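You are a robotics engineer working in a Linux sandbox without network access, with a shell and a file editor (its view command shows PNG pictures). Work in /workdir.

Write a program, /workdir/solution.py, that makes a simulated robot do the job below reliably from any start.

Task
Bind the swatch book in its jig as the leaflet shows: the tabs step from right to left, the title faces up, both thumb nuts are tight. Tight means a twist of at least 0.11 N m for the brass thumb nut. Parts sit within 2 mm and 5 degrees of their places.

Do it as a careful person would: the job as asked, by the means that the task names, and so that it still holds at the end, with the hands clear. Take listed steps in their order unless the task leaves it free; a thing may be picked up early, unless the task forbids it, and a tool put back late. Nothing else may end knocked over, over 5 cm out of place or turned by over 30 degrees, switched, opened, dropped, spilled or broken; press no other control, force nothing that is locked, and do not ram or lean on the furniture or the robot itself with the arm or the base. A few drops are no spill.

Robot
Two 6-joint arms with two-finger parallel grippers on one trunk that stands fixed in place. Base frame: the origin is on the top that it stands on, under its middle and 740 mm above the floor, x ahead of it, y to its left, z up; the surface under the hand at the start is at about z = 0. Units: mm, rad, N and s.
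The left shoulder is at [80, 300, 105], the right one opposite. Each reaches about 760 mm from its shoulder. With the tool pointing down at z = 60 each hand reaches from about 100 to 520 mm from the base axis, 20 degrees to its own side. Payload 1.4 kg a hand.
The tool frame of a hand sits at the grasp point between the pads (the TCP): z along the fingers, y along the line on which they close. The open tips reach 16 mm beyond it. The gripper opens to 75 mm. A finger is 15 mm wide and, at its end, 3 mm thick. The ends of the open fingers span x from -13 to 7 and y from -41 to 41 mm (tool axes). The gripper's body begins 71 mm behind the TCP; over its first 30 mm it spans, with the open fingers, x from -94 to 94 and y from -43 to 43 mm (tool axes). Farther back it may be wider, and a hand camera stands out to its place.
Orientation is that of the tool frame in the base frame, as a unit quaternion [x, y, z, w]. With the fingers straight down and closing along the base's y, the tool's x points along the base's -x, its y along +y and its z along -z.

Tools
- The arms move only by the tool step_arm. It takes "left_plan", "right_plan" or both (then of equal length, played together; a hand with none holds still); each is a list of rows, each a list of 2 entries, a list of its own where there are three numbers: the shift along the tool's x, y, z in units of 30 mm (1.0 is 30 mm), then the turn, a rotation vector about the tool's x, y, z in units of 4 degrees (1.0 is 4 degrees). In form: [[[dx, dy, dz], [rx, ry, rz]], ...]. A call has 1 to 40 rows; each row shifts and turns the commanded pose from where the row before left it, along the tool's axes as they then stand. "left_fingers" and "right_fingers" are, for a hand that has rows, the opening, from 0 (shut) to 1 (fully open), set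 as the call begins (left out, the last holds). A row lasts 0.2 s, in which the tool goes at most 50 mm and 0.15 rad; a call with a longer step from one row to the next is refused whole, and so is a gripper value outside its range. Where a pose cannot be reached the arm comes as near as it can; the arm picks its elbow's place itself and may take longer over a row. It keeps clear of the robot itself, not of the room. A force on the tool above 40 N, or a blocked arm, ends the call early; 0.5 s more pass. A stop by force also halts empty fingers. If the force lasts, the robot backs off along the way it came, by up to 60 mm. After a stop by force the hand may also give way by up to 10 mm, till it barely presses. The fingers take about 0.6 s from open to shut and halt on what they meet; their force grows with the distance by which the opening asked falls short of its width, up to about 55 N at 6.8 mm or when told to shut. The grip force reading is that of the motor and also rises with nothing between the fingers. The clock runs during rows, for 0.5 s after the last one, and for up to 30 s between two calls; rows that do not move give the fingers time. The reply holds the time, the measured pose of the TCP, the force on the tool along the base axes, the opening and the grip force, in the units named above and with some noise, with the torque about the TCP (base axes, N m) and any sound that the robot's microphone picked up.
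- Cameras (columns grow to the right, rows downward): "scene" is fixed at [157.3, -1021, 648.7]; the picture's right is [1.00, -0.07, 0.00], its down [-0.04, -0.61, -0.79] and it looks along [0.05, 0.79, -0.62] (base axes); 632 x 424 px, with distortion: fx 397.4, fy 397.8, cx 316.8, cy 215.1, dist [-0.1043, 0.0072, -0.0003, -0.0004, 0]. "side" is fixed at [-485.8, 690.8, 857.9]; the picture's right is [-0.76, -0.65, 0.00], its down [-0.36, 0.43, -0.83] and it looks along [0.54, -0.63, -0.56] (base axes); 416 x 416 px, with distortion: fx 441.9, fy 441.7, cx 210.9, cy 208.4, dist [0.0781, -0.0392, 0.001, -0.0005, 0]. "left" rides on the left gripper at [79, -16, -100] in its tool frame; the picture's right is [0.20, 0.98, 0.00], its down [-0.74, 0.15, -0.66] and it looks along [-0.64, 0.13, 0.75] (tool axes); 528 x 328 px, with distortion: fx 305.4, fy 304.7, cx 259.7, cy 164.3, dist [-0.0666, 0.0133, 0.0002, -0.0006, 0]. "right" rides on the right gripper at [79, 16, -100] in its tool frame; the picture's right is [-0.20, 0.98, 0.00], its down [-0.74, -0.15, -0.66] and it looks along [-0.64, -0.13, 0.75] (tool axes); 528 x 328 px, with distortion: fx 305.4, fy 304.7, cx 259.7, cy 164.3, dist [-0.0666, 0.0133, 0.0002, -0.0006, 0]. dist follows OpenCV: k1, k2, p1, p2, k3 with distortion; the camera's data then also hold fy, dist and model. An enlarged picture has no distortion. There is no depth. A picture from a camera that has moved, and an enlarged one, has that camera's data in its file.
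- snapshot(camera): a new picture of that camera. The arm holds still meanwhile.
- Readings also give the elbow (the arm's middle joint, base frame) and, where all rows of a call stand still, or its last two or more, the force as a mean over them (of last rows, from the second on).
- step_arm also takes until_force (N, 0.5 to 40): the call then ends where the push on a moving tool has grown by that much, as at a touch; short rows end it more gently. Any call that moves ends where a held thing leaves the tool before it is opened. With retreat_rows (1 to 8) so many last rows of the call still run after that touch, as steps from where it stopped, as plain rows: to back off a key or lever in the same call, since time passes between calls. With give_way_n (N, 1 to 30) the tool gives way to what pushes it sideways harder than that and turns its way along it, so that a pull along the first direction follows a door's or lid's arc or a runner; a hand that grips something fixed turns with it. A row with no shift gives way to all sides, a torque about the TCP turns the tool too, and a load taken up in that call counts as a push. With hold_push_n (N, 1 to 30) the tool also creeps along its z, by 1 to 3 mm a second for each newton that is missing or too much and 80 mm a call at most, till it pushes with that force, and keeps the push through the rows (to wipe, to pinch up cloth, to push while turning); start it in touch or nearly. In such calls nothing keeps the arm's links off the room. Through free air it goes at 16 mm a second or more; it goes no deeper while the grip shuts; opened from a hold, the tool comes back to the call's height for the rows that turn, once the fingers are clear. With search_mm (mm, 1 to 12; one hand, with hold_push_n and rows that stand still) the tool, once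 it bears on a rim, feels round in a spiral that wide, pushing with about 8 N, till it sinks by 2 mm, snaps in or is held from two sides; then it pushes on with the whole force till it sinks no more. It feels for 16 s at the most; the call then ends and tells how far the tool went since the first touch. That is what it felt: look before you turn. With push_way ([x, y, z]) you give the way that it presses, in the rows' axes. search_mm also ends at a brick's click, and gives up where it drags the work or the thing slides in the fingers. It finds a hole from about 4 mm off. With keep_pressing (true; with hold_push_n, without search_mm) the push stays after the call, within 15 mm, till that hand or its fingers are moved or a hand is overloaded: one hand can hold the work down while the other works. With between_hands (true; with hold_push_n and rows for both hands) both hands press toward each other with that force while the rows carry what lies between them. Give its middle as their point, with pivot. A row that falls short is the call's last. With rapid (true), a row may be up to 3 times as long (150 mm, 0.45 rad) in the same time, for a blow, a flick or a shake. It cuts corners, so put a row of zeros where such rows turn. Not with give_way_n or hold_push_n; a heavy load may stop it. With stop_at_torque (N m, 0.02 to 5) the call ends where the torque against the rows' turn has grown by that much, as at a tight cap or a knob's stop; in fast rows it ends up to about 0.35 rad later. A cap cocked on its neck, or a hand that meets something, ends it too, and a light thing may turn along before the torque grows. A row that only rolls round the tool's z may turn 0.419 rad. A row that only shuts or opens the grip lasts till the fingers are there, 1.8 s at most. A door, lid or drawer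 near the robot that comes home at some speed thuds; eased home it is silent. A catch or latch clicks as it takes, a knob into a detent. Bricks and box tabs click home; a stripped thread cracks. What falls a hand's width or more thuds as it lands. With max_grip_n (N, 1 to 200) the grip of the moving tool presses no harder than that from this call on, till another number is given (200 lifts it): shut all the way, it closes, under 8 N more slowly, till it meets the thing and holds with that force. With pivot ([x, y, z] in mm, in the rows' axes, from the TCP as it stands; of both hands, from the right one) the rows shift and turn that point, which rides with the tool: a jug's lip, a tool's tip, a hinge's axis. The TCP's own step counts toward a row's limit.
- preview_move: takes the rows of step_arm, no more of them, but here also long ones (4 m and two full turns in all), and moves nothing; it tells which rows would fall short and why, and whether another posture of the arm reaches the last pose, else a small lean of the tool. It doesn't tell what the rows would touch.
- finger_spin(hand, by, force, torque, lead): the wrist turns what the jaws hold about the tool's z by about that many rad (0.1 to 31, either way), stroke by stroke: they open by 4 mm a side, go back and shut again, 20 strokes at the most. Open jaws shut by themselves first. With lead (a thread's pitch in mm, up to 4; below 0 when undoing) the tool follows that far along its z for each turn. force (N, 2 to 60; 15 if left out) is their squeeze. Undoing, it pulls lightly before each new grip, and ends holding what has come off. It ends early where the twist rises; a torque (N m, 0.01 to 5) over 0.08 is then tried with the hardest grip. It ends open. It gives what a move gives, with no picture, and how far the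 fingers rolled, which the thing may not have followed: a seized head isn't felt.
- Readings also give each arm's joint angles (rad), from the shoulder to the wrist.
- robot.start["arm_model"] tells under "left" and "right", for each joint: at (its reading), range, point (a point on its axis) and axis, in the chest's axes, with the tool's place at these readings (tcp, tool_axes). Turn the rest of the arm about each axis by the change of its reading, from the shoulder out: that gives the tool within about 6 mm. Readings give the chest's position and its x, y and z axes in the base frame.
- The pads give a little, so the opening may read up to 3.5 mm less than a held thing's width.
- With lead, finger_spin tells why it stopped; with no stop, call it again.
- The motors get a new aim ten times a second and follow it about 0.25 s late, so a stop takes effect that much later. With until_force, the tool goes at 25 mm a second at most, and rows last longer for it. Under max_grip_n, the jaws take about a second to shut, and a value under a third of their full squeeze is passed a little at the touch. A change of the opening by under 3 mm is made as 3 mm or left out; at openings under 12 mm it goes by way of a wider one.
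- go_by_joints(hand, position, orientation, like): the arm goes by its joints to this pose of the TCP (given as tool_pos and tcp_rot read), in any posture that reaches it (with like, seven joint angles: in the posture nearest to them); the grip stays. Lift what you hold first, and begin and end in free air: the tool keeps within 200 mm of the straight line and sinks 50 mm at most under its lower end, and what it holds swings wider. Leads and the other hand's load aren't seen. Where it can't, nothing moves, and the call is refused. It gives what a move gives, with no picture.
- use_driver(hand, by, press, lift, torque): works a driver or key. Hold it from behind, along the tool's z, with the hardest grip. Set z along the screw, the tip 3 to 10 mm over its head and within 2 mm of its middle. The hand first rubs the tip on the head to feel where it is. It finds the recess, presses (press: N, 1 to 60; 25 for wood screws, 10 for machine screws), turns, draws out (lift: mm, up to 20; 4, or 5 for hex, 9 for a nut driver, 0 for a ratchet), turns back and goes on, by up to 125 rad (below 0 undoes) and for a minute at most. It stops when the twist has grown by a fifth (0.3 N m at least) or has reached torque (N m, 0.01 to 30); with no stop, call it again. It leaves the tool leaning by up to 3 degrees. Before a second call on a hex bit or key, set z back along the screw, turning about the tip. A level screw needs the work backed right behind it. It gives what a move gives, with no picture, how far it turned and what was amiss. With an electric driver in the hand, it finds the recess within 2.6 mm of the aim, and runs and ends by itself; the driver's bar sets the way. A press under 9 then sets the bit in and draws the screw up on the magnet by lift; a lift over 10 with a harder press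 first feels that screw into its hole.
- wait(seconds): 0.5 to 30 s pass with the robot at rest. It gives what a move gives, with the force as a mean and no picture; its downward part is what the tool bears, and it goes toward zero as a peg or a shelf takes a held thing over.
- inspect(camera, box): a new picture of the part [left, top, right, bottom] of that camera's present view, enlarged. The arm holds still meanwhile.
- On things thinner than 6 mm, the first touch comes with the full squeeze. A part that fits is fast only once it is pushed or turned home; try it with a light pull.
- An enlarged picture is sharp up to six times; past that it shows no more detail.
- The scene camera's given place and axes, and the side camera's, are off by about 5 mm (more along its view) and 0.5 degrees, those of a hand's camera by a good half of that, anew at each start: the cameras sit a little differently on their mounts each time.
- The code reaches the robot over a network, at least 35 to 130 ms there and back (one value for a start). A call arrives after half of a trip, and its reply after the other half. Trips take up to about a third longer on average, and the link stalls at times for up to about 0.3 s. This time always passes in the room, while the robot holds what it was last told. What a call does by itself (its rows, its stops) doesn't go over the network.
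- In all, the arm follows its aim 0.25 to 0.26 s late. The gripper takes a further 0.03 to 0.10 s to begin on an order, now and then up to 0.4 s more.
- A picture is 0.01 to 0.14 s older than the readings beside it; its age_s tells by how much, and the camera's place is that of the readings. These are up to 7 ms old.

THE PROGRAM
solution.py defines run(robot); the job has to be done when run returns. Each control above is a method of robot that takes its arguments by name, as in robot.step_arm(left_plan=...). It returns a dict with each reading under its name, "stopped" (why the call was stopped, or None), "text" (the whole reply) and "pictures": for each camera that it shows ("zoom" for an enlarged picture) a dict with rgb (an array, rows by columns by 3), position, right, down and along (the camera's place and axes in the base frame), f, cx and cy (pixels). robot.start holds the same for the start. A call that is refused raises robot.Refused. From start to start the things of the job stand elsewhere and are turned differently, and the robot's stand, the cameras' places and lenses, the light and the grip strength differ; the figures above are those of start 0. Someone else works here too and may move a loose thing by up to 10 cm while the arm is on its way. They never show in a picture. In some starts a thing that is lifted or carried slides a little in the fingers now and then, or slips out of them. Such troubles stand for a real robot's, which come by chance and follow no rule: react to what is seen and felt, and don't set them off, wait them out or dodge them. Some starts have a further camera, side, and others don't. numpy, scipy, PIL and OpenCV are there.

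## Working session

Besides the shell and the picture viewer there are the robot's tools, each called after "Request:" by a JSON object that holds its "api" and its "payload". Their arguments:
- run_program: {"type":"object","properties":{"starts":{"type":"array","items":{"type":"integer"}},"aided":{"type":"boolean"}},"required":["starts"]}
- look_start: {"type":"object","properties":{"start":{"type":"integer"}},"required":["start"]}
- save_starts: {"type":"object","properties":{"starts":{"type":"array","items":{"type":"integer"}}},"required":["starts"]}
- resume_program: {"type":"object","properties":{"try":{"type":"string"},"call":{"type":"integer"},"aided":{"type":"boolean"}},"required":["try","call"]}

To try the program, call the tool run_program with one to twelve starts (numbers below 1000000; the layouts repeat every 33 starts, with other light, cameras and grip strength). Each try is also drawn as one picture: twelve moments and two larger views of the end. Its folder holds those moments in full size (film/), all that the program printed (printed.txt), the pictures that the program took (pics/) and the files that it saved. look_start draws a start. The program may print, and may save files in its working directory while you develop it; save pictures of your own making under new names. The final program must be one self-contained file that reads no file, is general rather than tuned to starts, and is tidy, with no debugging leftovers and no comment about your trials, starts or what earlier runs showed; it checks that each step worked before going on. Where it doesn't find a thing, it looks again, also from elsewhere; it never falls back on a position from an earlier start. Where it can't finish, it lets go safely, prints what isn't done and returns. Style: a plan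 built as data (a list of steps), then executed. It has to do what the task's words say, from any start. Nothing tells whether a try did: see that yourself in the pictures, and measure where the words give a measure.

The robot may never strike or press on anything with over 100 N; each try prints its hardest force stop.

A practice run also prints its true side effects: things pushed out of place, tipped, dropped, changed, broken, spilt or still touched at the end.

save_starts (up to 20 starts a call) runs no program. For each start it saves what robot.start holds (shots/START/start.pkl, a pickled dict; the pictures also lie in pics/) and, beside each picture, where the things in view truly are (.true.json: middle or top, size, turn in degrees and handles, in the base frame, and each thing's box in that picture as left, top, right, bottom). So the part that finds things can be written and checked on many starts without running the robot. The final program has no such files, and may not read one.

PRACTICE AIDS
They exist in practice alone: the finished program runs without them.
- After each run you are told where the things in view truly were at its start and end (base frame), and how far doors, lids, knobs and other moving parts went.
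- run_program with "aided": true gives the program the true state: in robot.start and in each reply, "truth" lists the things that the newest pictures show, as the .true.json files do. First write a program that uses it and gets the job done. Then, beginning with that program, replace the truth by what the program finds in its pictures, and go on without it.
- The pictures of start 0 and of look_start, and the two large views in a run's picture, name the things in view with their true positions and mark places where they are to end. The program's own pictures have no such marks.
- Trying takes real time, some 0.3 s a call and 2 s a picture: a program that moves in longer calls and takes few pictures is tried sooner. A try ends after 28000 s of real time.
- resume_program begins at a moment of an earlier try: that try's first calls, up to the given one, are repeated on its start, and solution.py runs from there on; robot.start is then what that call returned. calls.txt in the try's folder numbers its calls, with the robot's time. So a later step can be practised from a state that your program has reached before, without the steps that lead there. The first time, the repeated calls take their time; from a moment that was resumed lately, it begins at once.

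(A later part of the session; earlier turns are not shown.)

View /workdir/v/end_check.png

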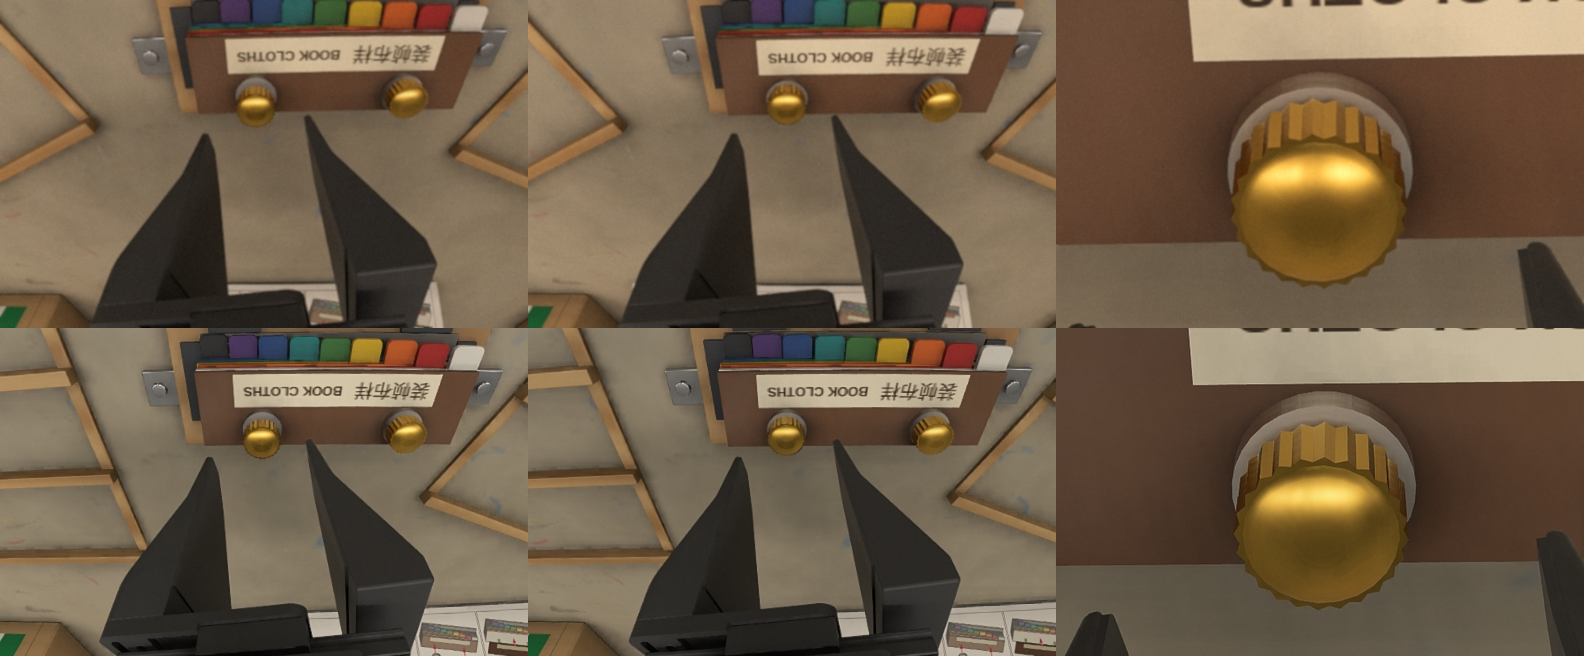

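Request:
{"api": "run_program", "payload": {"starts": [172,174,176,178,180,182,217,449,186,189,195,229]}}

```text
start 172: the program ran to its end; ended at 1755 s after 897 calls; force stops 0; side effects: none; picture: runs/062_start172/film.png
truly, at the start (base frame, mm): black swatch board middle [173.0, -535.0, 14.0], turned 180.0 degrees; purple swatch board middle [241.0, 107.0, 14.0], turned 168.0 degrees; blue swatch board middle [356.0, -468.0, 14.0], turned -1.0 degrees; teal swatch board middle [414.0, 56.0, 14.0], turned -11.0 degrees; green swatch board middle [177.0, -449.0, 14.0], turned 178.0 degrees; yellow swatch board middle [259.0, 191.0, 14.0], turned 170.0 degrees; orange swatch board middle [353.0, -554.0, 14.0], turned -4.0 degrees; red swatch board middle [220.0, 11.0, 14.0], turned -14.0 degrees; white swatch board middle [169.0, -633.0, 14.0], turned -3.0 degrees; brown front cover middle [434.0, 146.0, 14.0], turned -14.0 degrees; silver washer middle [348.0, -11.0, 14.0], turned -102.0 degrees; silver washer middle [300.0, -632.0, 14.0], turned -92.0 degrees; brass thumb nut middle [447.0, -270.0, 6.0], turned -178.0 degrees; brass thumb nut middle [495.0, -398.0, 6.0], turned -19.0 degrees; back cover middle [264.0, -220.0, 30.0], turned -90.0 degrees; slatted rest middle [328.0, 82.0, 6.0], turned -102.0 degrees
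truly, at the end (base frame, mm): black swatch board middle [264.0, -220.0, 12.0], turned -91.0 degrees; purple swatch board middle [265.0, -221.0, 15.0], turned -90.0 degrees; blue swatch board middle [265.0, -221.0, 18.0], turned -90.0 degrees; teal swatch board middle [264.0, -221.0, 21.0], turned -90.0 degrees; green swatch board middle [265.0, -220.0, 24.0], turned -90.0 degrees; yellow swatch board middle [265.0, -220.0, 27.0], turned -90.0 degrees; orange swatch board middle [265.0, -220.0, 30.0], turned -90.0 degrees; red swatch board middle [265.0, -220.0, 33.0], turned -90.0 degrees; white swatch board middle [265.0, -220.0, 36.0], turned -91.0 degrees; brown front cover middle [271.0, -220.0, 39.0], turned -90.0 degrees; silver washer middle [281.0, -260.0, 43.0], turned -154.0 degrees; silver washer middle [281.0, -180.0, 43.0], turned 15.0 degrees; brass thumb nut middle [280.0, -260.0, 51.0], turned 172.0 degrees; brass thumb nut middle [280.0, -180.0, 51.0], turned 13.0 degrees; slatted rest middle [263.0, -545.0, 6.0], turned -92.0 degrees; green furniture middle [220.0, 675.0, 6.0], turned -2.0 degrees
The book is bound.

start 174: the program ran to its end; ended at 1730 s after 901 calls; force stops 0; side effects: none; picture: runs/062_start174/film.png
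truly, at the start (base frame, mm): black swatch board middle [255.0, -372.0, 14.0], turned -172.0 degrees; purple swatch board middle [247.0, 191.0, 14.0], turned -161.0 degrees; blue swatch board middle [426.0, -278.0, 14.0], turned 7.0 degrees; teal swatch board middle [421.0, 239.0, 14.0], turned 20.0 degrees; green swatch board middle [245.0, -286.0, 14.0], turned -174.0 degrees; yellow swatch board middle [219.0, 273.0, 14.0], turned -159.0 degrees; orange swatch board middle [435.0, -364.0, 14.0], turned 4.0 degrees; red swatch board middle [279.0, 99.0, 14.0], turned 17.0 degrees; white swatch board middle [266.0, -469.0, 14.0], turned 5.0 degrees; brown front cover middle [391.0, 326.0, 14.0], turned 17.0 degrees; silver washer middle [400.0, 147.0, 14.0], turned -71.0 degrees; silver washer middle [394.0, -449.0, 14.0], turned -84.0 degrees; brass thumb nut middle [375.0, -57.0, 6.0], turned -57.0 degrees; brass thumb nut middle [430.0, -90.0, 6.0], turned 148.0 degrees; slatted rest middle [334.0, 215.0, 6.0], turned -71.0 degrees; slatted rest middle [345.0, -368.0, 6.0], turned -84.0 degrees
truly, at the end (base frame, mm): black swatch board middle [264.0, -121.0, 12.0], turned -90.0 degrees; purple swatch board middle [264.0, -120.0, 15.0], turned -90.0 degrees; blue swatch board middle [264.0, -121.0, 18.0], turned -90.0 degrees; teal swatch board middle [264.0, -121.0, 21.0], turned -90.0 degrees; green swatch board middle [264.0, -121.0, 24.0], turned -90.0 degrees; yellow swatch board middle [264.0, -121.0, 27.0], turned -90.0 degrees; orange swatch board middle [265.0, -121.0, 30.0], turned -90.0 degrees; red swatch board middle [265.0, -121.0, 33.0], turned -90.0 degrees; white swatch board middle [265.0, -121.0, 36.0], turned -90.0 degrees; brown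 front cover middle [271.0, -121.0, 39.0], turned -90.0 degrees; silver washer middle [280.0, -161.0, 43.0], turned -82.0 degrees; silver washer middle [281.0, -81.0, 43.0], turned 32.0 degrees; brass thumb nut middle [280.0, -161.0, 51.0], turned -79.0 degrees; brass thumb nut middle [280.0, -81.0, 51.0], turned 159.0 degrees; slatted rest middle [345.0, -368.0, 6.0], turned -84.0 degrees; slatted rest middle [334.0, 215.0, 6.0], turned -71.0 degrees
The book is bound.

start 176: the program ran to its end; ended at 1841 s after 940 calls; force stops 0; side effects: none; picture: runs/062_start176/film.png
truly, at the start (base frame, mm): black swatch board middle [223.0, -461.0, 14.0], turned -159.0 degrees; purple swatch board middle [223.0, 206.0, 14.0], turned 173.0 degrees; blue swatch board middle [368.0, -331.0, 14.0], turned 20.0 degrees; teal swatch board middle [401.0, 173.0, 14.0], turned -6.0 degrees; green swatch board middle [194.0, -380.0, 14.0], turned -161.0 degrees; yellow swatch board middle [233.0, 291.0, 14.0], turned 175.0 degrees; orange swatch board middle [397.0, -412.0, 14.0], turned 17.0 degrees; red swatch board middle [212.0, 108.0, 14.0], turned -9.0 degrees; white swatch board middle [256.0, -553.0, 14.0], turned 18.0 degrees; brown front cover middle [411.0, 264.0, 14.0], turned -9.0 degrees; silver washer middle [342.0, 99.0, 14.0], turned -97.0 degrees; silver washer middle [376.0, -504.0, 14.0], turned -71.0 degrees; brass thumb nut middle [508.0, 57.0, 6.0], turned 154.0 degrees; brass thumb nut middle [368.0, -219.0, 6.0], turned 16.0 degrees; slatted rest middle [312.0, 189.0, 6.0], turned -97.0 degrees; slatted rest middle [310.0, -436.0, 6.0], turned -71.0 degrees
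truly, at the end (base frame, mm): black swatch board middle [264.0, -120.0, 12.0], turned -90.0 degrees; purple swatch board middle [264.0, -120.0, 15.0], turned -90.0 degrees; blue swatch board middle [264.0, -120.0, 18.0], turned -90.0 degrees; teal swatch board middle [264.0, -121.0, 21.0], turned -90.0 degrees; green swatch board middle [264.0, -120.0, 24.0], turned -90.0 degrees; yellow swatch board middle [264.0, -120.0, 27.0], turned -90.0 degrees; orange swatch board middle [264.0, -121.0, 30.0], turned -90.0 degrees; red swatch board middle [264.0, -121.0, 33.0], turned -90.0 degrees; white swatch board middle [263.0, -120.0, 36.0], turned -90.0 degrees; brown front cover middle [270.0, -121.0, 39.0], turned -90.0 degrees; silver washer middle [280.0, -160.0, 43.0], turned -130.0 degrees; silver washer middle [280.0, -81.0, 43.0], turned 28.0 degrees; brass thumb nut middle [280.0, -160.0, 51.0], turned 57.0 degrees; brass thumb nut middle [280.0, -80.0, 51.0], turned 37.0 degrees; slatted rest middle [310.0, -436.0, 6.0], turned -71.0 degrees; slatted rest middle [312.0, 189.0, 6.0], turned -97.0 degrees
The book is bound.

start 178: the program ran to its end; ended at 1990 s after 965 calls; force stops 0; side effects: none; picture: runs/062_start178/film.png
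truly, at the start (base frame, mm): black swatch board middle [225.0, -327.0, 14.0], turned -172.0 degrees; purple swatch board middle [244.0, 306.0, 14.0], turned 175.0 degrees; blue swatch board middle [397.0, -236.0, 14.0], turned 7.0 degrees; teal swatch board middle [423.0, 279.0, 14.0], turned -4.0 degrees; green swatch board middle [217.0, -242.0, 14.0], turned -174.0 degrees; yellow swatch board middle [251.0, 392.0, 14.0], turned 177.0 degrees; orange swatch board middle [405.0, -322.0, 14.0], turned 4.0 degrees; red swatch board middle [236.0, 208.0, 14.0], turned -7.0 degrees; white swatch board middle [234.0, -425.0, 14.0], turned 5.0 degrees; brown front cover middle [430.0, 371.0, 14.0], turned -7.0 degrees; silver washer middle [366.0, 203.0, 14.0], turned -95.0 degrees; silver washer middle [363.0, -406.0, 14.0], turned -84.0 degrees; brass thumb nut middle [379.0, -55.0, 6.0], turned -149.0 degrees; brass thumb nut middle [333.0, -52.0, 6.0], turned 82.0 degrees; slatted rest middle [334.0, 292.0, 6.0], turned -95.0 degrees; slatted rest middle [315.0, -324.0, 6.0], turned -84.0 degrees
truly, at the end (base frame, mm): black swatch board middle [264.0, -20.0, 12.0], turned -90.0 degrees; purple swatch board middle [264.0, -20.0, 15.0], turned -90.0 degrees; blue swatch board middle [264.0, -20.0, 18.0], turned -90.0 degrees; teal swatch board middle [264.0, -20.0, 21.0], turned -90.0 degrees; green swatch board middle [264.0, -20.0, 24.0], turned -90.0 degrees; yellow swatch board middle [264.0, -20.0, 27.0], turned -90.0 degrees; orange swatch board middle [264.0, -20.0, 30.0], turned -90.0 degrees; red swatch board middle [264.0, -20.0, 33.0], turned -90.0 degrees; white swatch board middle [265.0, -20.0, 36.0], turned -90.0 degrees; brown front cover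 middle [271.0, -20.0, 39.0], turned -90.0 degrees; silver washer middle [280.0, -60.0, 43.0], turned -70.0 degrees; silver washer middle [280.0, 20.0, 43.0], turned 46.0 degrees; brass thumb nut middle [280.0, -60.0, 51.0], turned -164.0 degrees; brass thumb nut middle [280.0, 20.0, 51.0], turned 83.0 degrees; slatted rest middle [315.0, -324.0, 6.0], turned -84.0 degrees; slatted rest middle [334.0, 292.0, 6.0], turned -95.0 degrees
The book is bound.

start 180: the program ran to its end; ended at 1927 s after 942 calls; force stops 0; side effects: none; picture: runs/062_start180/film.png
truly, at the start (base frame, mm): black swatch board middle [218.0, -491.0, 14.0], turned -169.0 degrees; purple swatch board middle [178.0, 133.0, 14.0], turned 171.0 degrees; blue swatch board middle [385.0, -391.0, 14.0], turned 10.0 degrees; teal swatch board middle [354.0, 93.0, 14.0], turned -8.0 degrees; green swatch board middle [205.0, -406.0, 14.0], turned -171.0 degrees; yellow swatch board middle [191.0, 218.0, 14.0], turned 173.0 degrees; orange swatch board middle [397.0, -476.0, 14.0], turned 7.0 degrees; red swatch board middle [163.0, 36.0, 14.0], turned -11.0 degrees; white swatch board middle [232.0, -588.0, 14.0], turned 8.0 degrees; brown front cover middle [368.0, 184.0, 14.0], turned -11.0 degrees; silver washer middle [292.0, 22.0, 14.0], turned -99.0 degrees; silver washer middle [360.0, -563.0, 14.0], turned -81.0 degrees; brass thumb nut middle [443.0, -142.0, 6.0], turned 36.0 degrees; brass thumb nut middle [417.0, -293.0, 6.0], turned -166.0 degrees; back cover middle [264.0, -220.0, 30.0], turned -90.0 degrees; slatted rest middle [308.0, -484.0, 6.0], turned -81.0 degrees
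truly, at the end (base frame, mm): black swatch board middle [265.0, -220.0, 12.0], turned -90.0 degrees; purple swatch board middle [264.0, -220.0, 15.0], turned -90.0 degrees; blue swatch board middle [265.0, -220.0, 18.0], turned -90.0 degrees; teal swatch board middle [264.0, -220.0, 21.0], turned -90.0 degrees; green swatch board middle [264.0, -220.0, 24.0], turned -90.0 degrees; yellow swatch board middle [265.0, -220.0, 27.0], turned -90.0 degrees; orange swatch board middle [264.0, -220.0, 30.0], turned -90.0 degrees; red swatch board middle [265.0, -220.0, 33.0], turned -90.0 degrees; white swatch board middle [265.0, -220.0, 36.0], turned -90.0 degrees; brown front cover middle [271.0, -220.0, 39.0], turned -90.0 degrees; silver washer middle [280.0, -260.0, 43.0], turned -154.0 degrees; silver washer middle [280.0, -181.0, 43.0], turned 11.0 degrees; brass thumb nut middle [280.0, -260.0, 51.0], turned 4.0 degrees; brass thumb nut middle [280.0, -180.0, 51.0], turned -163.0 degrees; slatted rest middle [308.0, -484.0, 6.0], turned -81.0 degrees; green furniture middle [220.0, 675.0, 6.0], turned -2.0 degrees
The book is bound.

start 182: the program ran to its end; ended at 1851 s after 910 calls; force stops 0; side effects: none; picture: runs/062_start182/film.png
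truly, at the start (base frame, mm): black swatch board middle [185.0, -529.0, 14.0], turned 179.0 degrees; purple swatch board middle [221.0, 145.0, 14.0], turned 165.0 degrees; blue swatch board middle [368.0, -463.0, 14.0], turned -2.0 degrees; teal swatch board middle [392.0, 87.0, 14.0], turned -14.0 degrees; green swatch board middle [189.0, -443.0, 14.0], turned 177.0 degrees; yellow swatch board middle [243.0, 228.0, 14.0], turned 167.0 degrees; orange swatch board middle [364.0, -549.0, 14.0], turned -5.0 degrees; red swatch board middle [196.0, 50.0, 14.0], turned -17.0 degrees; white swatch board middle [180.0, -627.0, 14.0], turned -4.0 degrees; brown front cover middle [415.0, 176.0, 14.0], turned -17.0 degrees; silver washer middle [323.0, 23.0, 14.0], turned -105.0 degrees; silver washer middle [311.0, -627.0, 14.0], turned -93.0 degrees; brass thumb nut middle [374.0, -161.0, 6.0], turned 33.0 degrees; brass thumb nut middle [490.0, -274.0, 6.0], turned 90.0 degrees; back cover middle [264.0, -220.0, 30.0], turned -90.0 degrees; slatted rest middle [306.0, 116.0, 6.0], turned -105.0 degrees
truly, at the end (base frame, mm): black swatch board middle [264.0, -221.0, 12.0], turned -90.0 degrees; purple swatch board middle [264.0, -220.0, 15.0], turned -90.0 degrees; blue swatch board middle [264.0, -220.0, 18.0], turned -90.0 degrees; teal swatch board middle [264.0, -220.0, 21.0], turned -90.0 degrees; green swatch board middle [264.0, -221.0, 24.0], turned -90.0 degrees; yellow swatch board middle [264.0, -220.0, 27.0], turned -90.0 degrees; orange swatch board middle [264.0, -220.0, 30.0], turned -90.0 degrees; red swatch board middle [264.0, -220.0, 33.0], turned -90.0 degrees; white swatch board middle [264.0, -220.0, 36.0], turned -89.0 degrees; brown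 front cover middle [270.0, -220.0, 39.0], turned -90.0 degrees; silver washer middle [280.0, -261.0, 43.0], turned -152.0 degrees; silver washer middle [280.0, -180.0, 43.0], turned 14.0 degrees; brass thumb nut middle [280.0, -260.0, 51.0], turned 21.0 degrees; brass thumb nut middle [280.0, -180.0, 51.0], turned 106.0 degrees; slatted rest middle [275.0, -539.0, 6.0], turned -93.0 degrees; green furniture middle [220.0, 675.0, 6.0], turned -2.0 degrees
The book is bound.

start 217: the program ran to its end; ended at 1761 s after 886 calls; force stops 0; side effects: none; picture: runs/062_start217/film.png
truly, at the start (base frame, mm): black swatch board middle [189.0, -554.0, 14.0], turned -157.0 degrees; purple swatch board middle [257.0, 143.0, 14.0], turned 164.0 degrees; blue swatch board middle [330.0, -419.0, 14.0], turned 22.0 degrees; teal swatch board middle [427.0, 82.0, 14.0], turned -15.0 degrees; green swatch board middle [158.0, -474.0, 14.0], turned -159.0 degrees; yellow swatch board middle [281.0, 226.0, 14.0], turned 166.0 degrees; orange swatch board middle [361.0, -500.0, 14.0], turned 19.0 degrees; red swatch board middle [230.0, 49.0, 14.0], turned -18.0 degrees; white swatch board middle [225.0, -645.0, 14.0], turned 20.0 degrees; brown front cover middle [452.0, 171.0, 14.0], turned -18.0 degrees; silver washer middle [357.0, 19.0, 14.0], turned -106.0 degrees; silver washer middle [344.0, -592.0, 14.0], turned -69.0 degrees; brass thumb nut middle [405.0, -193.0, 6.0], turned 78.0 degrees; brass thumb nut middle [437.0, -276.0, 6.0], turned -157.0 degrees; back cover middle [264.0, -220.0, 30.0], turned -90.0 degrees; slatted rest middle [342.0, 113.0, 6.0], turned -106.0 degrees
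truly, at the end (base frame, mm): black swatch board middle [264.0, -220.0, 12.0], turned -90.0 degrees; purple swatch board middle [265.0, -219.0, 15.0], turned -90.0 degrees; blue swatch board middle [264.0, -220.0, 18.0], turned -90.0 degrees; teal swatch board middle [264.0, -221.0, 21.0], turned -90.0 degrees; green swatch board middle [265.0, -220.0, 24.0], turned -90.0 degrees; yellow swatch board middle [264.0, -221.0, 27.0], turned -90.0 degrees; orange swatch board middle [264.0, -219.0, 30.0], turned -90.0 degrees; red swatch board middle [265.0, -219.0, 33.0], turned -90.0 degrees; white swatch board middle [265.0, -220.0, 36.0], turned -90.0 degrees; brown front cover middle [271.0, -220.0, 39.0], turned -90.0 degrees; silver washer middle [280.0, -260.0, 43.0], turned -162.0 degrees; silver washer middle [281.0, -180.0, 43.0], turned 13.0 degrees; brass thumb nut middle [280.0, -180.0, 51.0], turned 79.0 degrees; brass thumb nut middle [280.0, -260.0, 51.0], turned -172.0 degrees; slatted rest middle [275.0, -527.0, 6.0], turned -69.0 degrees; green furniture middle [220.0, 675.0, 6.0], turned -2.0 degrees
The book is bound.

start 449: the program ran to its end; ended at 1893 s after 914 calls; force stops 0; side effects: none; picture: runs/062_start449/film.png
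truly, at the start (base frame, mm): black swatch board middle [527.0, -463.0, 14.0], turned -129.0 degrees; purple swatch board middle [165.0, 20.0, 14.0], turned -139.0 degrees; blue swatch board middle [591.0, -278.0, 14.0], turned 50.0 degrees; teal swatch board middle [308.0, 129.0, 14.0], turned 42.0 degrees; green swatch board middle [463.0, -406.0, 14.0], turned -131.0 degrees; yellow swatch board middle [108.0, 84.0, 14.0], turned -137.0 degrees; orange swatch board middle [655.0, -335.0, 14.0], turned 47.0 degrees; red swatch board middle [229.0, -54.0, 14.0], turned 39.0 degrees; white swatch board middle [601.0, -527.0, 14.0], turned 48.0 degrees; brown front cover middle [248.0, 198.0, 14.0], turned 39.0 degrees; silver washer middle [323.0, 36.0, 14.0], turned -49.0 degrees; silver washer middle [683.0, -426.0, 14.0], turned -41.0 degrees; brass thumb nut middle [443.0, -98.0, 6.0], turned -34.0 degrees; brass thumb nut middle [495.0, -199.0, 6.0], turned -99.0 degrees; binding post carton middle [339.0, 453.0, 30.0], turned -48.0 degrees; slatted rest middle [236.0, 74.0, 6.0], turned -49.0 degrees
truly, at the end (base frame, mm): black swatch board middle [342.0, -181.0, 12.0], turned -46.0 degrees; purple swatch board middle [343.0, -181.0, 15.0], turned -46.0 degrees; blue swatch board middle [342.0, -181.0, 18.0], turned -46.0 degrees; teal swatch board middle [343.0, -181.0, 21.0], turned -46.0 degrees; green swatch board middle [342.0, -181.0, 24.0], turned -46.0 degrees; yellow swatch board middle [343.0, -181.0, 27.0], turned -45.0 degrees; orange swatch board middle [343.0, -181.0, 30.0], turned -45.0 degrees; red swatch board middle [343.0, -180.0, 33.0], turned -45.0 degrees; white swatch board middle [342.0, -181.0, 36.0], turned -46.0 degrees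; brown front cover middle [347.0, -176.0, 39.0], turned -45.0 degrees; silver washer middle [326.0, -141.0, 43.0], turned -137.0 degrees; silver washer middle [382.0, -198.0, 43.0], turned 4.0 degrees; brass thumb nut middle [382.0, -198.0, 51.0], turned -52.0 degrees; brass thumb nut middle [326.0, -142.0, 51.0], turned -86.0 degrees; binding post carton middle [339.0, 453.0, 30.0], turned -48.0 degrees; spare type carton middle [88.0, 697.0, 25.0], turned -49.0 degrees
The book is bound.

start 186: the program ran to its end; ended at 1962 s after 954 calls; force stops 0; side effects: none; picture: runs/062_start186/film.png
truly, at the start (base frame, mm): black swatch board middle [216.0, -291.0, 14.0], turned -164.0 degrees; purple swatch board middle [267.0, 272.0, 14.0], turned -176.0 degrees; blue swatch board middle [372.0, -174.0, 14.0], turned 15.0 degrees; teal swatch board middle [447.0, 272.0, 14.0], turned 5.0 degrees; green swatch board middle [195.0, -208.0, 14.0], turned -166.0 degrees; yellow swatch board middle [261.0, 357.0, 14.0], turned -174.0 degrees; orange swatch board middle [393.0, -258.0, 14.0], turned 12.0 degrees; red swatch board middle [273.0, 174.0, 14.0], turned 2.0 degrees; white swatch board middle [241.0, -386.0, 14.0], turned 13.0 degrees; brown front cover middle [441.0, 363.0, 14.0], turned 2.0 degrees; silver washer middle [402.0, 188.0, 14.0], turned -86.0 degrees; silver washer middle [365.0, -348.0, 14.0], turned -76.0 degrees; brass thumb nut middle [348.0, -72.0, 6.0], turned 179.0 degrees; brass thumb nut middle [468.0, -80.0, 6.0], turned -34.0 degrees; slatted rest middle [357.0, 272.0, 6.0], turned -86.0 degrees; slatted rest middle [305.0, -274.0, 6.0], turned -76.0 degrees
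truly, at the end (base frame, mm): black swatch board middle [265.0, -20.0, 12.0], turned -90.0 degrees; purple swatch board middle [264.0, -19.0, 15.0], turned -90.0 degrees; blue swatch board middle [265.0, -20.0, 18.0], turned -90.0 degrees; teal swatch board middle [265.0, -20.0, 21.0], turned -90.0 degrees; green swatch board middle [265.0, -19.0, 24.0], turned -90.0 degrees; yellow swatch board middle [265.0, -20.0, 27.0], turned -90.0 degrees; orange swatch board middle [265.0, -20.0, 30.0], turned -90.0 degrees; red swatch board middle [264.0, -20.0, 33.0], turned -90.0 degrees; white swatch board middle [264.0, -19.0, 36.0], turned -90.0 degrees; brown front cover middle [271.0, -20.0, 39.0], turned -90.0 degrees; silver washer middle [281.0, -61.0, 43.0], turned -14.0 degrees; silver washer middle [280.0, 20.0, 43.0], turned 41.0 degrees; brass thumb nut middle [280.0, -60.0, 51.0], turned 172.0 degrees; brass thumb nut middle [280.0, 20.0, 51.0], turned -20.0 degrees; slatted rest middle [305.0, -274.0, 6.0], turned -76.0 degrees; slatted rest middle [357.0, 272.0, 6.0], turned -86.0 degrees
The book is bound.

start 189: the program ran to its end; ended at 2064 s after 1011 calls; force stops 0; side effects: none; picture: runs/062_start189/film.png
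truly, at the start (base frame, mm): black swatch board middle [271.0, -270.0, 14.0], turned -172.0 degrees; purple swatch board middle [245.0, 325.0, 14.0], turned 172.0 degrees; blue swatch board middle [443.0, -179.0, 14.0], turned 7.0 degrees; teal swatch board middle [422.0, 289.0, 14.0], turned -7.0 degrees; green swatch board middle [263.0, -185.0, 14.0], turned -174.0 degrees; yellow swatch board middle [257.0, 411.0, 14.0], turned 174.0 degrees; orange swatch board middle [451.0, -264.0, 14.0], turned 4.0 degrees; red swatch board middle [231.0, 228.0, 14.0], turned -10.0 degrees; white swatch board middle [281.0, -368.0, 14.0], turned 5.0 degrees; brown front cover middle [434.0, 380.0, 14.0], turned -10.0 degrees; silver washer middle [361.0, 216.0, 14.0], turned -98.0 degrees; silver washer middle [410.0, -349.0, 14.0], turned -84.0 degrees; brass thumb nut middle [392.0, -12.0, 6.0], turned -145.0 degrees; brass thumb nut middle [351.0, -70.0, 6.0], turned 162.0 degrees; slatted rest middle [333.0, 307.0, 6.0], turned -98.0 degrees; slatted rest middle [361.0, -267.0, 6.0], turned -84.0 degrees
truly, at the end (base frame, mm): black swatch board middle [264.0, -20.0, 12.0], turned -91.0 degrees; purple swatch board middle [265.0, -21.0, 15.0], turned -90.0 degrees; blue swatch board middle [265.0, -21.0, 18.0], turned -90.0 degrees; teal swatch board middle [264.0, -21.0, 21.0], turned -91.0 degrees; green swatch board middle [264.0, -21.0, 24.0], turned -91.0 degrees; yellow swatch board middle [264.0, -20.0, 27.0], turned -91.0 degrees; orange swatch board middle [264.0, -20.0, 30.0], turned -91.0 degrees; red swatch board middle [264.0, -21.0, 33.0], turned -90.0 degrees; white swatch board middle [265.0, -21.0, 36.0], turned -90.0 degrees; brown front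 cover middle [270.0, -21.0, 39.0], turned -90.0 degrees; silver washer middle [280.0, -61.0, 43.0], turned -73.0 degrees; silver washer middle [281.0, 20.0, 43.0], turned 41.0 degrees; brass thumb nut middle [280.0, -60.0, 51.0], turned -172.0 degrees; brass thumb nut middle [280.0, 20.0, 51.0], turned 150.0 degrees; slatted rest middle [333.0, 307.0, 6.0], turned -98.0 degrees; slatted rest middle [361.0, -267.0, 6.0], turned -84.0 degrees
The book is bound.

start 195: the program ran to its end; ended at 1811 s after 924 calls; force stops 0; side effects: none; picture: runs/062_start195/film.png
truly, at the start (base frame, mm): black swatch board middle [186.0, -513.0, 14.0], turned 161.0 degrees; purple swatch board middle [260.0, 113.0, 14.0], turned 179.0 degrees; blue swatch board middle [381.0, -508.0, 14.0], turned -20.0 degrees; teal swatch board middle [440.0, 100.0, 14.0], turned 0.0 degrees; green swatch board middle [217.0, -433.0, 14.0], turned 159.0 degrees; yellow swatch board middle [261.0, 199.0, 14.0], turned -179.0 degrees; orange swatch board middle [350.0, -589.0, 14.0], turned -23.0 degrees; red swatch board middle [259.0, 15.0, 14.0], turned -3.0 degrees; white swatch board middle [151.0, -605.0, 14.0], turned -22.0 degrees; brown front cover middle [441.0, 192.0, 14.0], turned -3.0 degrees; silver washer middle [390.0, 20.0, 14.0], turned -91.0 degrees; silver washer middle [275.0, -646.0, 14.0], turned -111.0 degrees; brass thumb nut middle [327.0, -186.0, 6.0], turned -106.0 degrees; brass thumb nut middle [481.0, -257.0, 6.0], turned -108.0 degrees; back cover middle [264.0, -220.0, 30.0], turned -90.0 degrees; slatted rest middle [350.0, 106.0, 6.0], turned -91.0 degrees
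truly, at the end (base frame, mm): black swatch board middle [264.0, -220.0, 12.0], turned -90.0 degrees; purple swatch board middle [264.0, -220.0, 15.0], turned -90.0 degrees; blue swatch board middle [264.0, -221.0, 18.0], turned -90.0 degrees; teal swatch board middle [264.0, -221.0, 21.0], turned -90.0 degrees; green swatch board middle [264.0, -221.0, 24.0], turned -90.0 degrees; yellow swatch board middle [264.0, -221.0, 27.0], turned -90.0 degrees; orange swatch board middle [264.0, -221.0, 30.0], turned -90.0 degrees; red swatch board middle [264.0, -221.0, 33.0], turned -90.0 degrees; white swatch board middle [264.0, -221.0, 36.0], turned -90.0 degrees; brown front cover middle [270.0, -221.0, 39.0], turned -90.0 degrees; silver washer middle [280.0, -260.0, 43.0], turned -156.0 degrees; silver washer middle [280.0, -181.0, 43.0], turned 15.0 degrees; brass thumb nut middle [280.0, -260.0, 51.0], turned -137.0 degrees; brass thumb nut middle [280.0, -180.0, 51.0], turned -100.0 degrees; slatted rest middle [268.0, -551.0, 6.0], turned -111.0 degrees; green furniture middle [220.0, 675.0, 6.0], turned -2.0 degrees
The book is bound.

start 229: the program ran to its end; ended at 1940 s after 984 calls; force stops 0; side effects: none; picture: runs/062_start229/film.png
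truly, at the start (base frame, mm): black swatch board middle [43.0, -544.0, 14.0], turned -170.0 degrees; purple swatch board middle [171.0, 35.0, 14.0], turned -171.0 degrees; blue swatch board middle [211.0, -445.0, 14.0], turned 9.0 degrees; teal swatch board middle [351.0, 51.0, 14.0], turned 10.0 degrees; green swatch board middle [31.0, -459.0, 14.0], turned -172.0 degrees; yellow swatch board middle [158.0, 120.0, 14.0], turned -169.0 degrees; orange swatch board middle [222.0, -530.0, 14.0], turned 6.0 degrees; red swatch board middle [186.0, -62.0, 14.0], turned 7.0 degrees; white swatch board middle [57.0, -641.0, 14.0], turned 7.0 degrees; brown front cover middle [337.0, 142.0, 14.0], turned 7.0 degrees; silver washer middle [314.0, -35.0, 14.0], turned -81.0 degrees; silver washer middle [185.0, -616.0, 14.0], turned -82.0 degrees; brass thumb nut middle [350.0, -159.0, 6.0], turned 72.0 degrees; brass thumb nut middle [300.0, -202.0, 6.0], turned -115.0 degrees; leaflet middle [549.0, -221.0, 133.0], turned -90.0 degrees; binding post carton middle [610.0, 230.0, 30.0], turned -93.0 degrees
truly, at the end (base frame, mm): black swatch board middle [164.0, -220.0, 12.0], turned -91.0 degrees; purple swatch board middle [164.0, -221.0, 15.0], turned -90.0 degrees; blue swatch board middle [165.0, -220.0, 18.0], turned -90.0 degrees; teal swatch board middle [164.0, -220.0, 21.0], turned -90.0 degrees; green swatch board middle [164.0, -220.0, 24.0], turned -90.0 degrees; yellow swatch board middle [165.0, -220.0, 27.0], turned -90.0 degrees; orange swatch board middle [165.0, -220.0, 30.0], turned -90.0 degrees; red swatch board middle [165.0, -220.0, 33.0], turned -90.0 degrees; white swatch board middle [165.0, -220.0, 36.0], turned -90.0 degrees; brown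 front cover middle [171.0, -220.0, 39.0], turned -90.0 degrees; silver washer middle [180.0, -260.0, 43.0], turned -40.0 degrees; silver washer middle [180.0, -180.0, 43.0], turned 30.0 degrees; brass thumb nut middle [180.0, -180.0, 51.0], turned 81.0 degrees; brass thumb nut middle [180.0, -260.0, 51.0], turned -150.0 degrees; slatted rest middle [133.0, -537.0, 6.0], turned -82.0 degrees; green furniture middle [120.0, 675.0, 6.0], turned -2.0 degrees
green board, attempt 1: the right arm fell short
second nut, attempt 1: the second nut is not where it was
The book is bound.
```

```bash
cd /workdir && md5sum solution.py final_d.py && grep -nE "open\(|pickle|dbg|truth|import " solution.py; tail -32 runs/062_start229/calls.txt | cut -c1-200; ls runs/062_start229 runs/062_start229/film; cat runs/06[12]_*/printed.txt | sort | uniq -c
```

```text
b642d037622892fb39f89520cb193174  solution.py
b642d037622892fb39f89520cb193174  final_d.py
6:from collections import namedtuple
8:import cv2
9:import numpy as np
10:from scipy.optimize import nnls
11:from scipy.spatial.transform import Rotation
953 1880.5 s step_arm
954 1881.3 s go_by_joints
955 1886.4 s step_arm
956 1886.5 s inspect
957 1888.2 s step_arm
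958 1891.6 s step_arm
959 1893.3 s step_arm
960 1894.1 s go_by_joints
961 1899.0 s step_arm
962 1899.1 s inspect
963 1900.8 s step_arm
964 1904.2 s step_arm
965 1905.9 s step_arm
966 1906.7 s go_by_joints
967 1911.8 s step_arm
968 1911.9 s inspect
969 1913.6 s step_arm
970 1917.0 s step_arm
971 1918.7 s step_arm
972 1919.5 s go_by_joints
973 1924.0 s step_arm
974 1924.1 s inspect
975 1925.8 s step_arm
976 1926.9 s step_arm
977 1928.6 s step_arm
978 1929.4 s go_by_joints
979 1931.9 s step_arm
980 1932.0 s snapshot
981 1932.2 s inspect
982 1933.9 s step_arm
983 1935.5 s step_arm
984 1940.2 s step_arm
runs/062_start229:
calls.txt
film
film.png
pics
printed.txt
solution.py

runs/062_start229/film:
00_0s.png
01_52s.png
02_110s.png
03_179s.png
04_289s.png
05_454s.png
06_692s.png
07_859s.png
08_1065s.png
09_1316s.png
10_1618s.png
11_1940s.png
     24 The book is bound.
      1 green board, attempt 1: the right arm fell short
      1 green board, attempt 1: the right arm was stopped: stopped in row 5 (right hand): the held thing left the tool; the commanded pose is now the measured one
      1 second nut, attempt 1: the second nut is not where it was
      1 yellow board, attempt 1: the right arm was stopped: stopped in row 5 (right hand): the held thing left the tool; the commanded pose is now the measured one
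```

View /workdir/runs/062_start229/film.png

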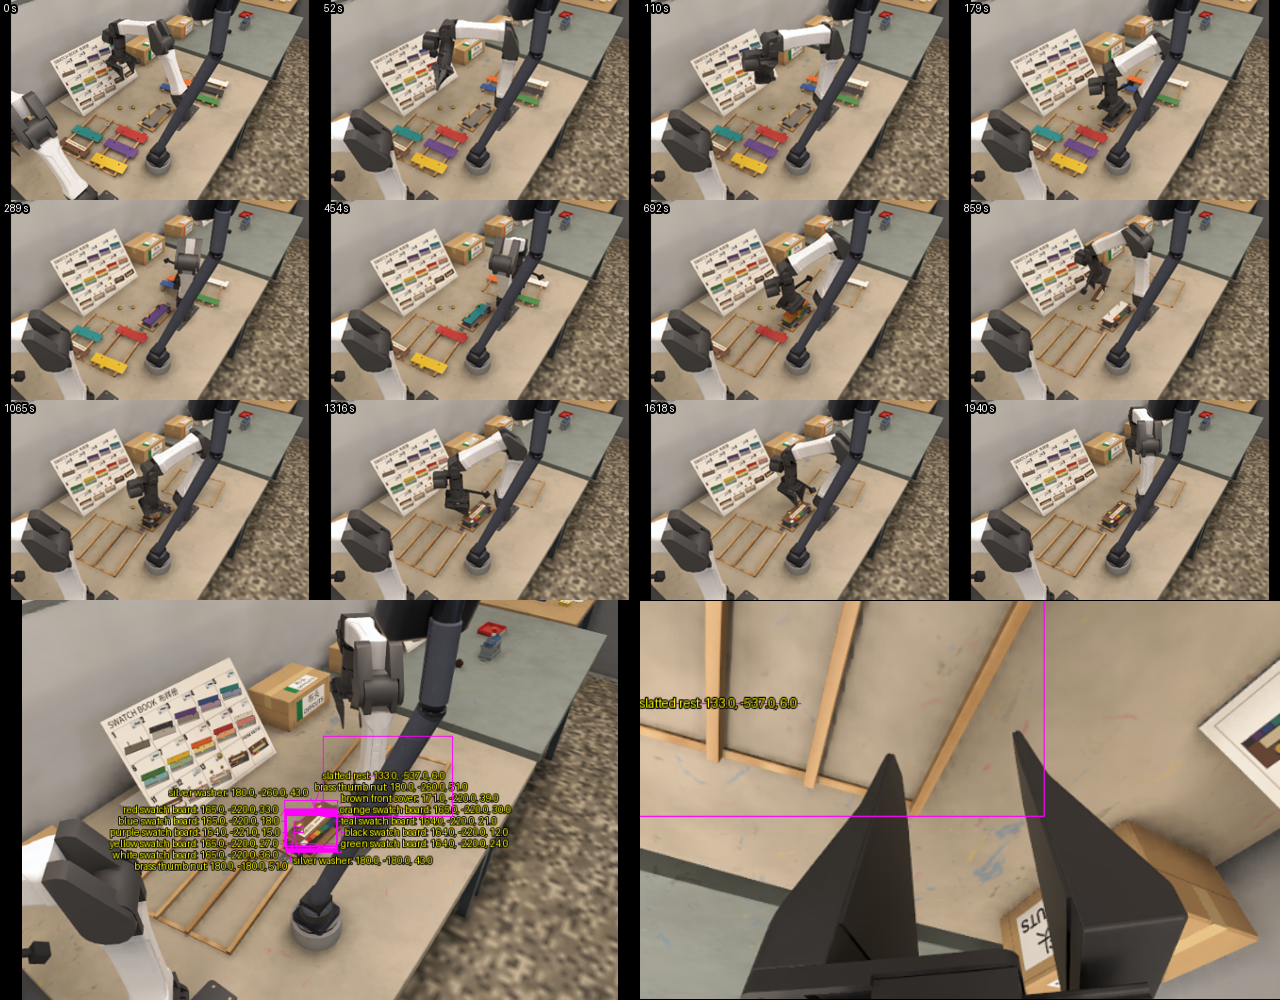

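View /workdir/runs/061_start168/film.png

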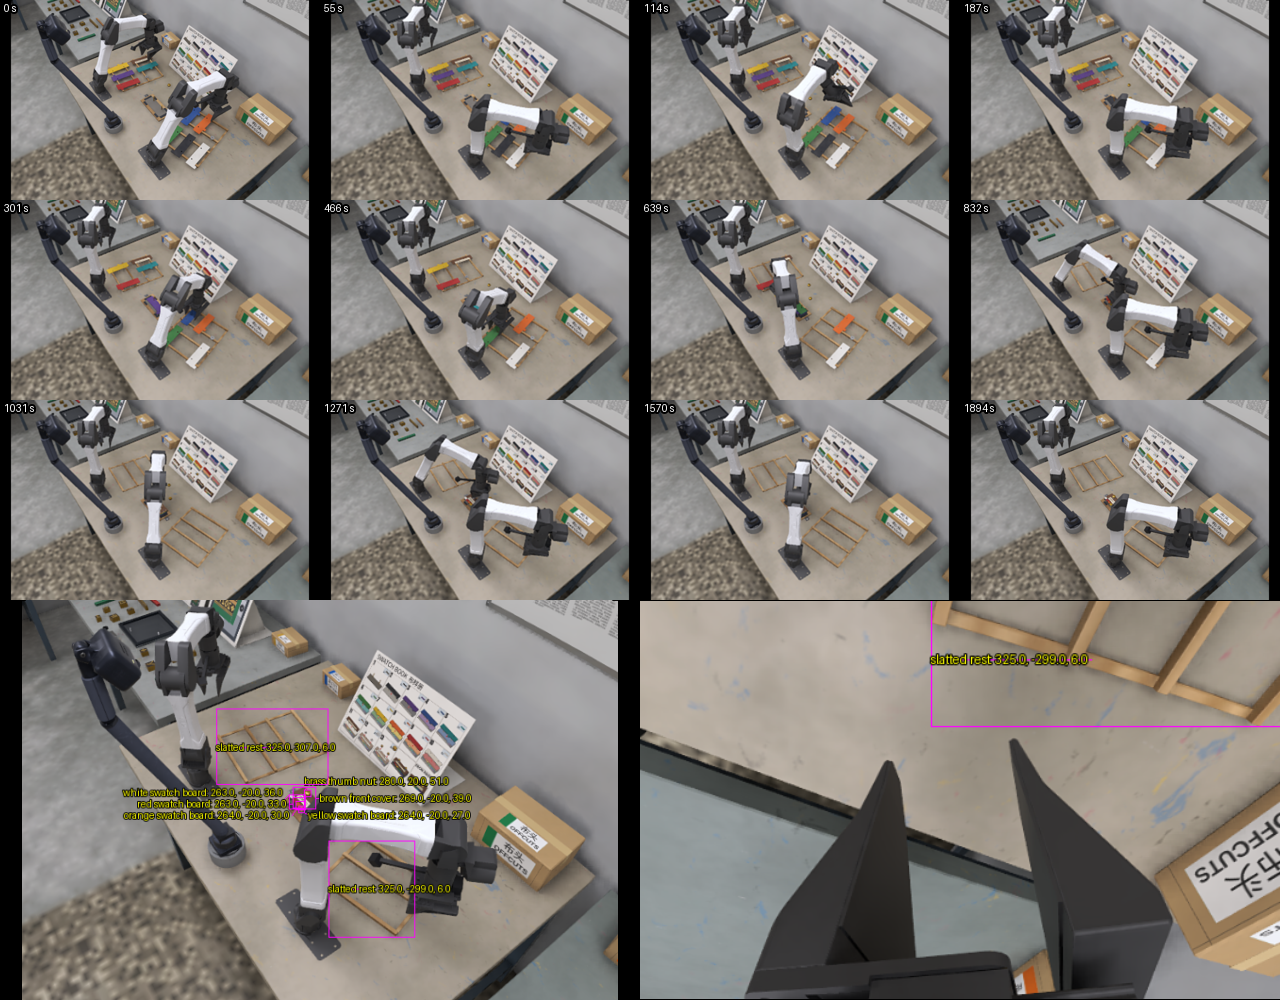

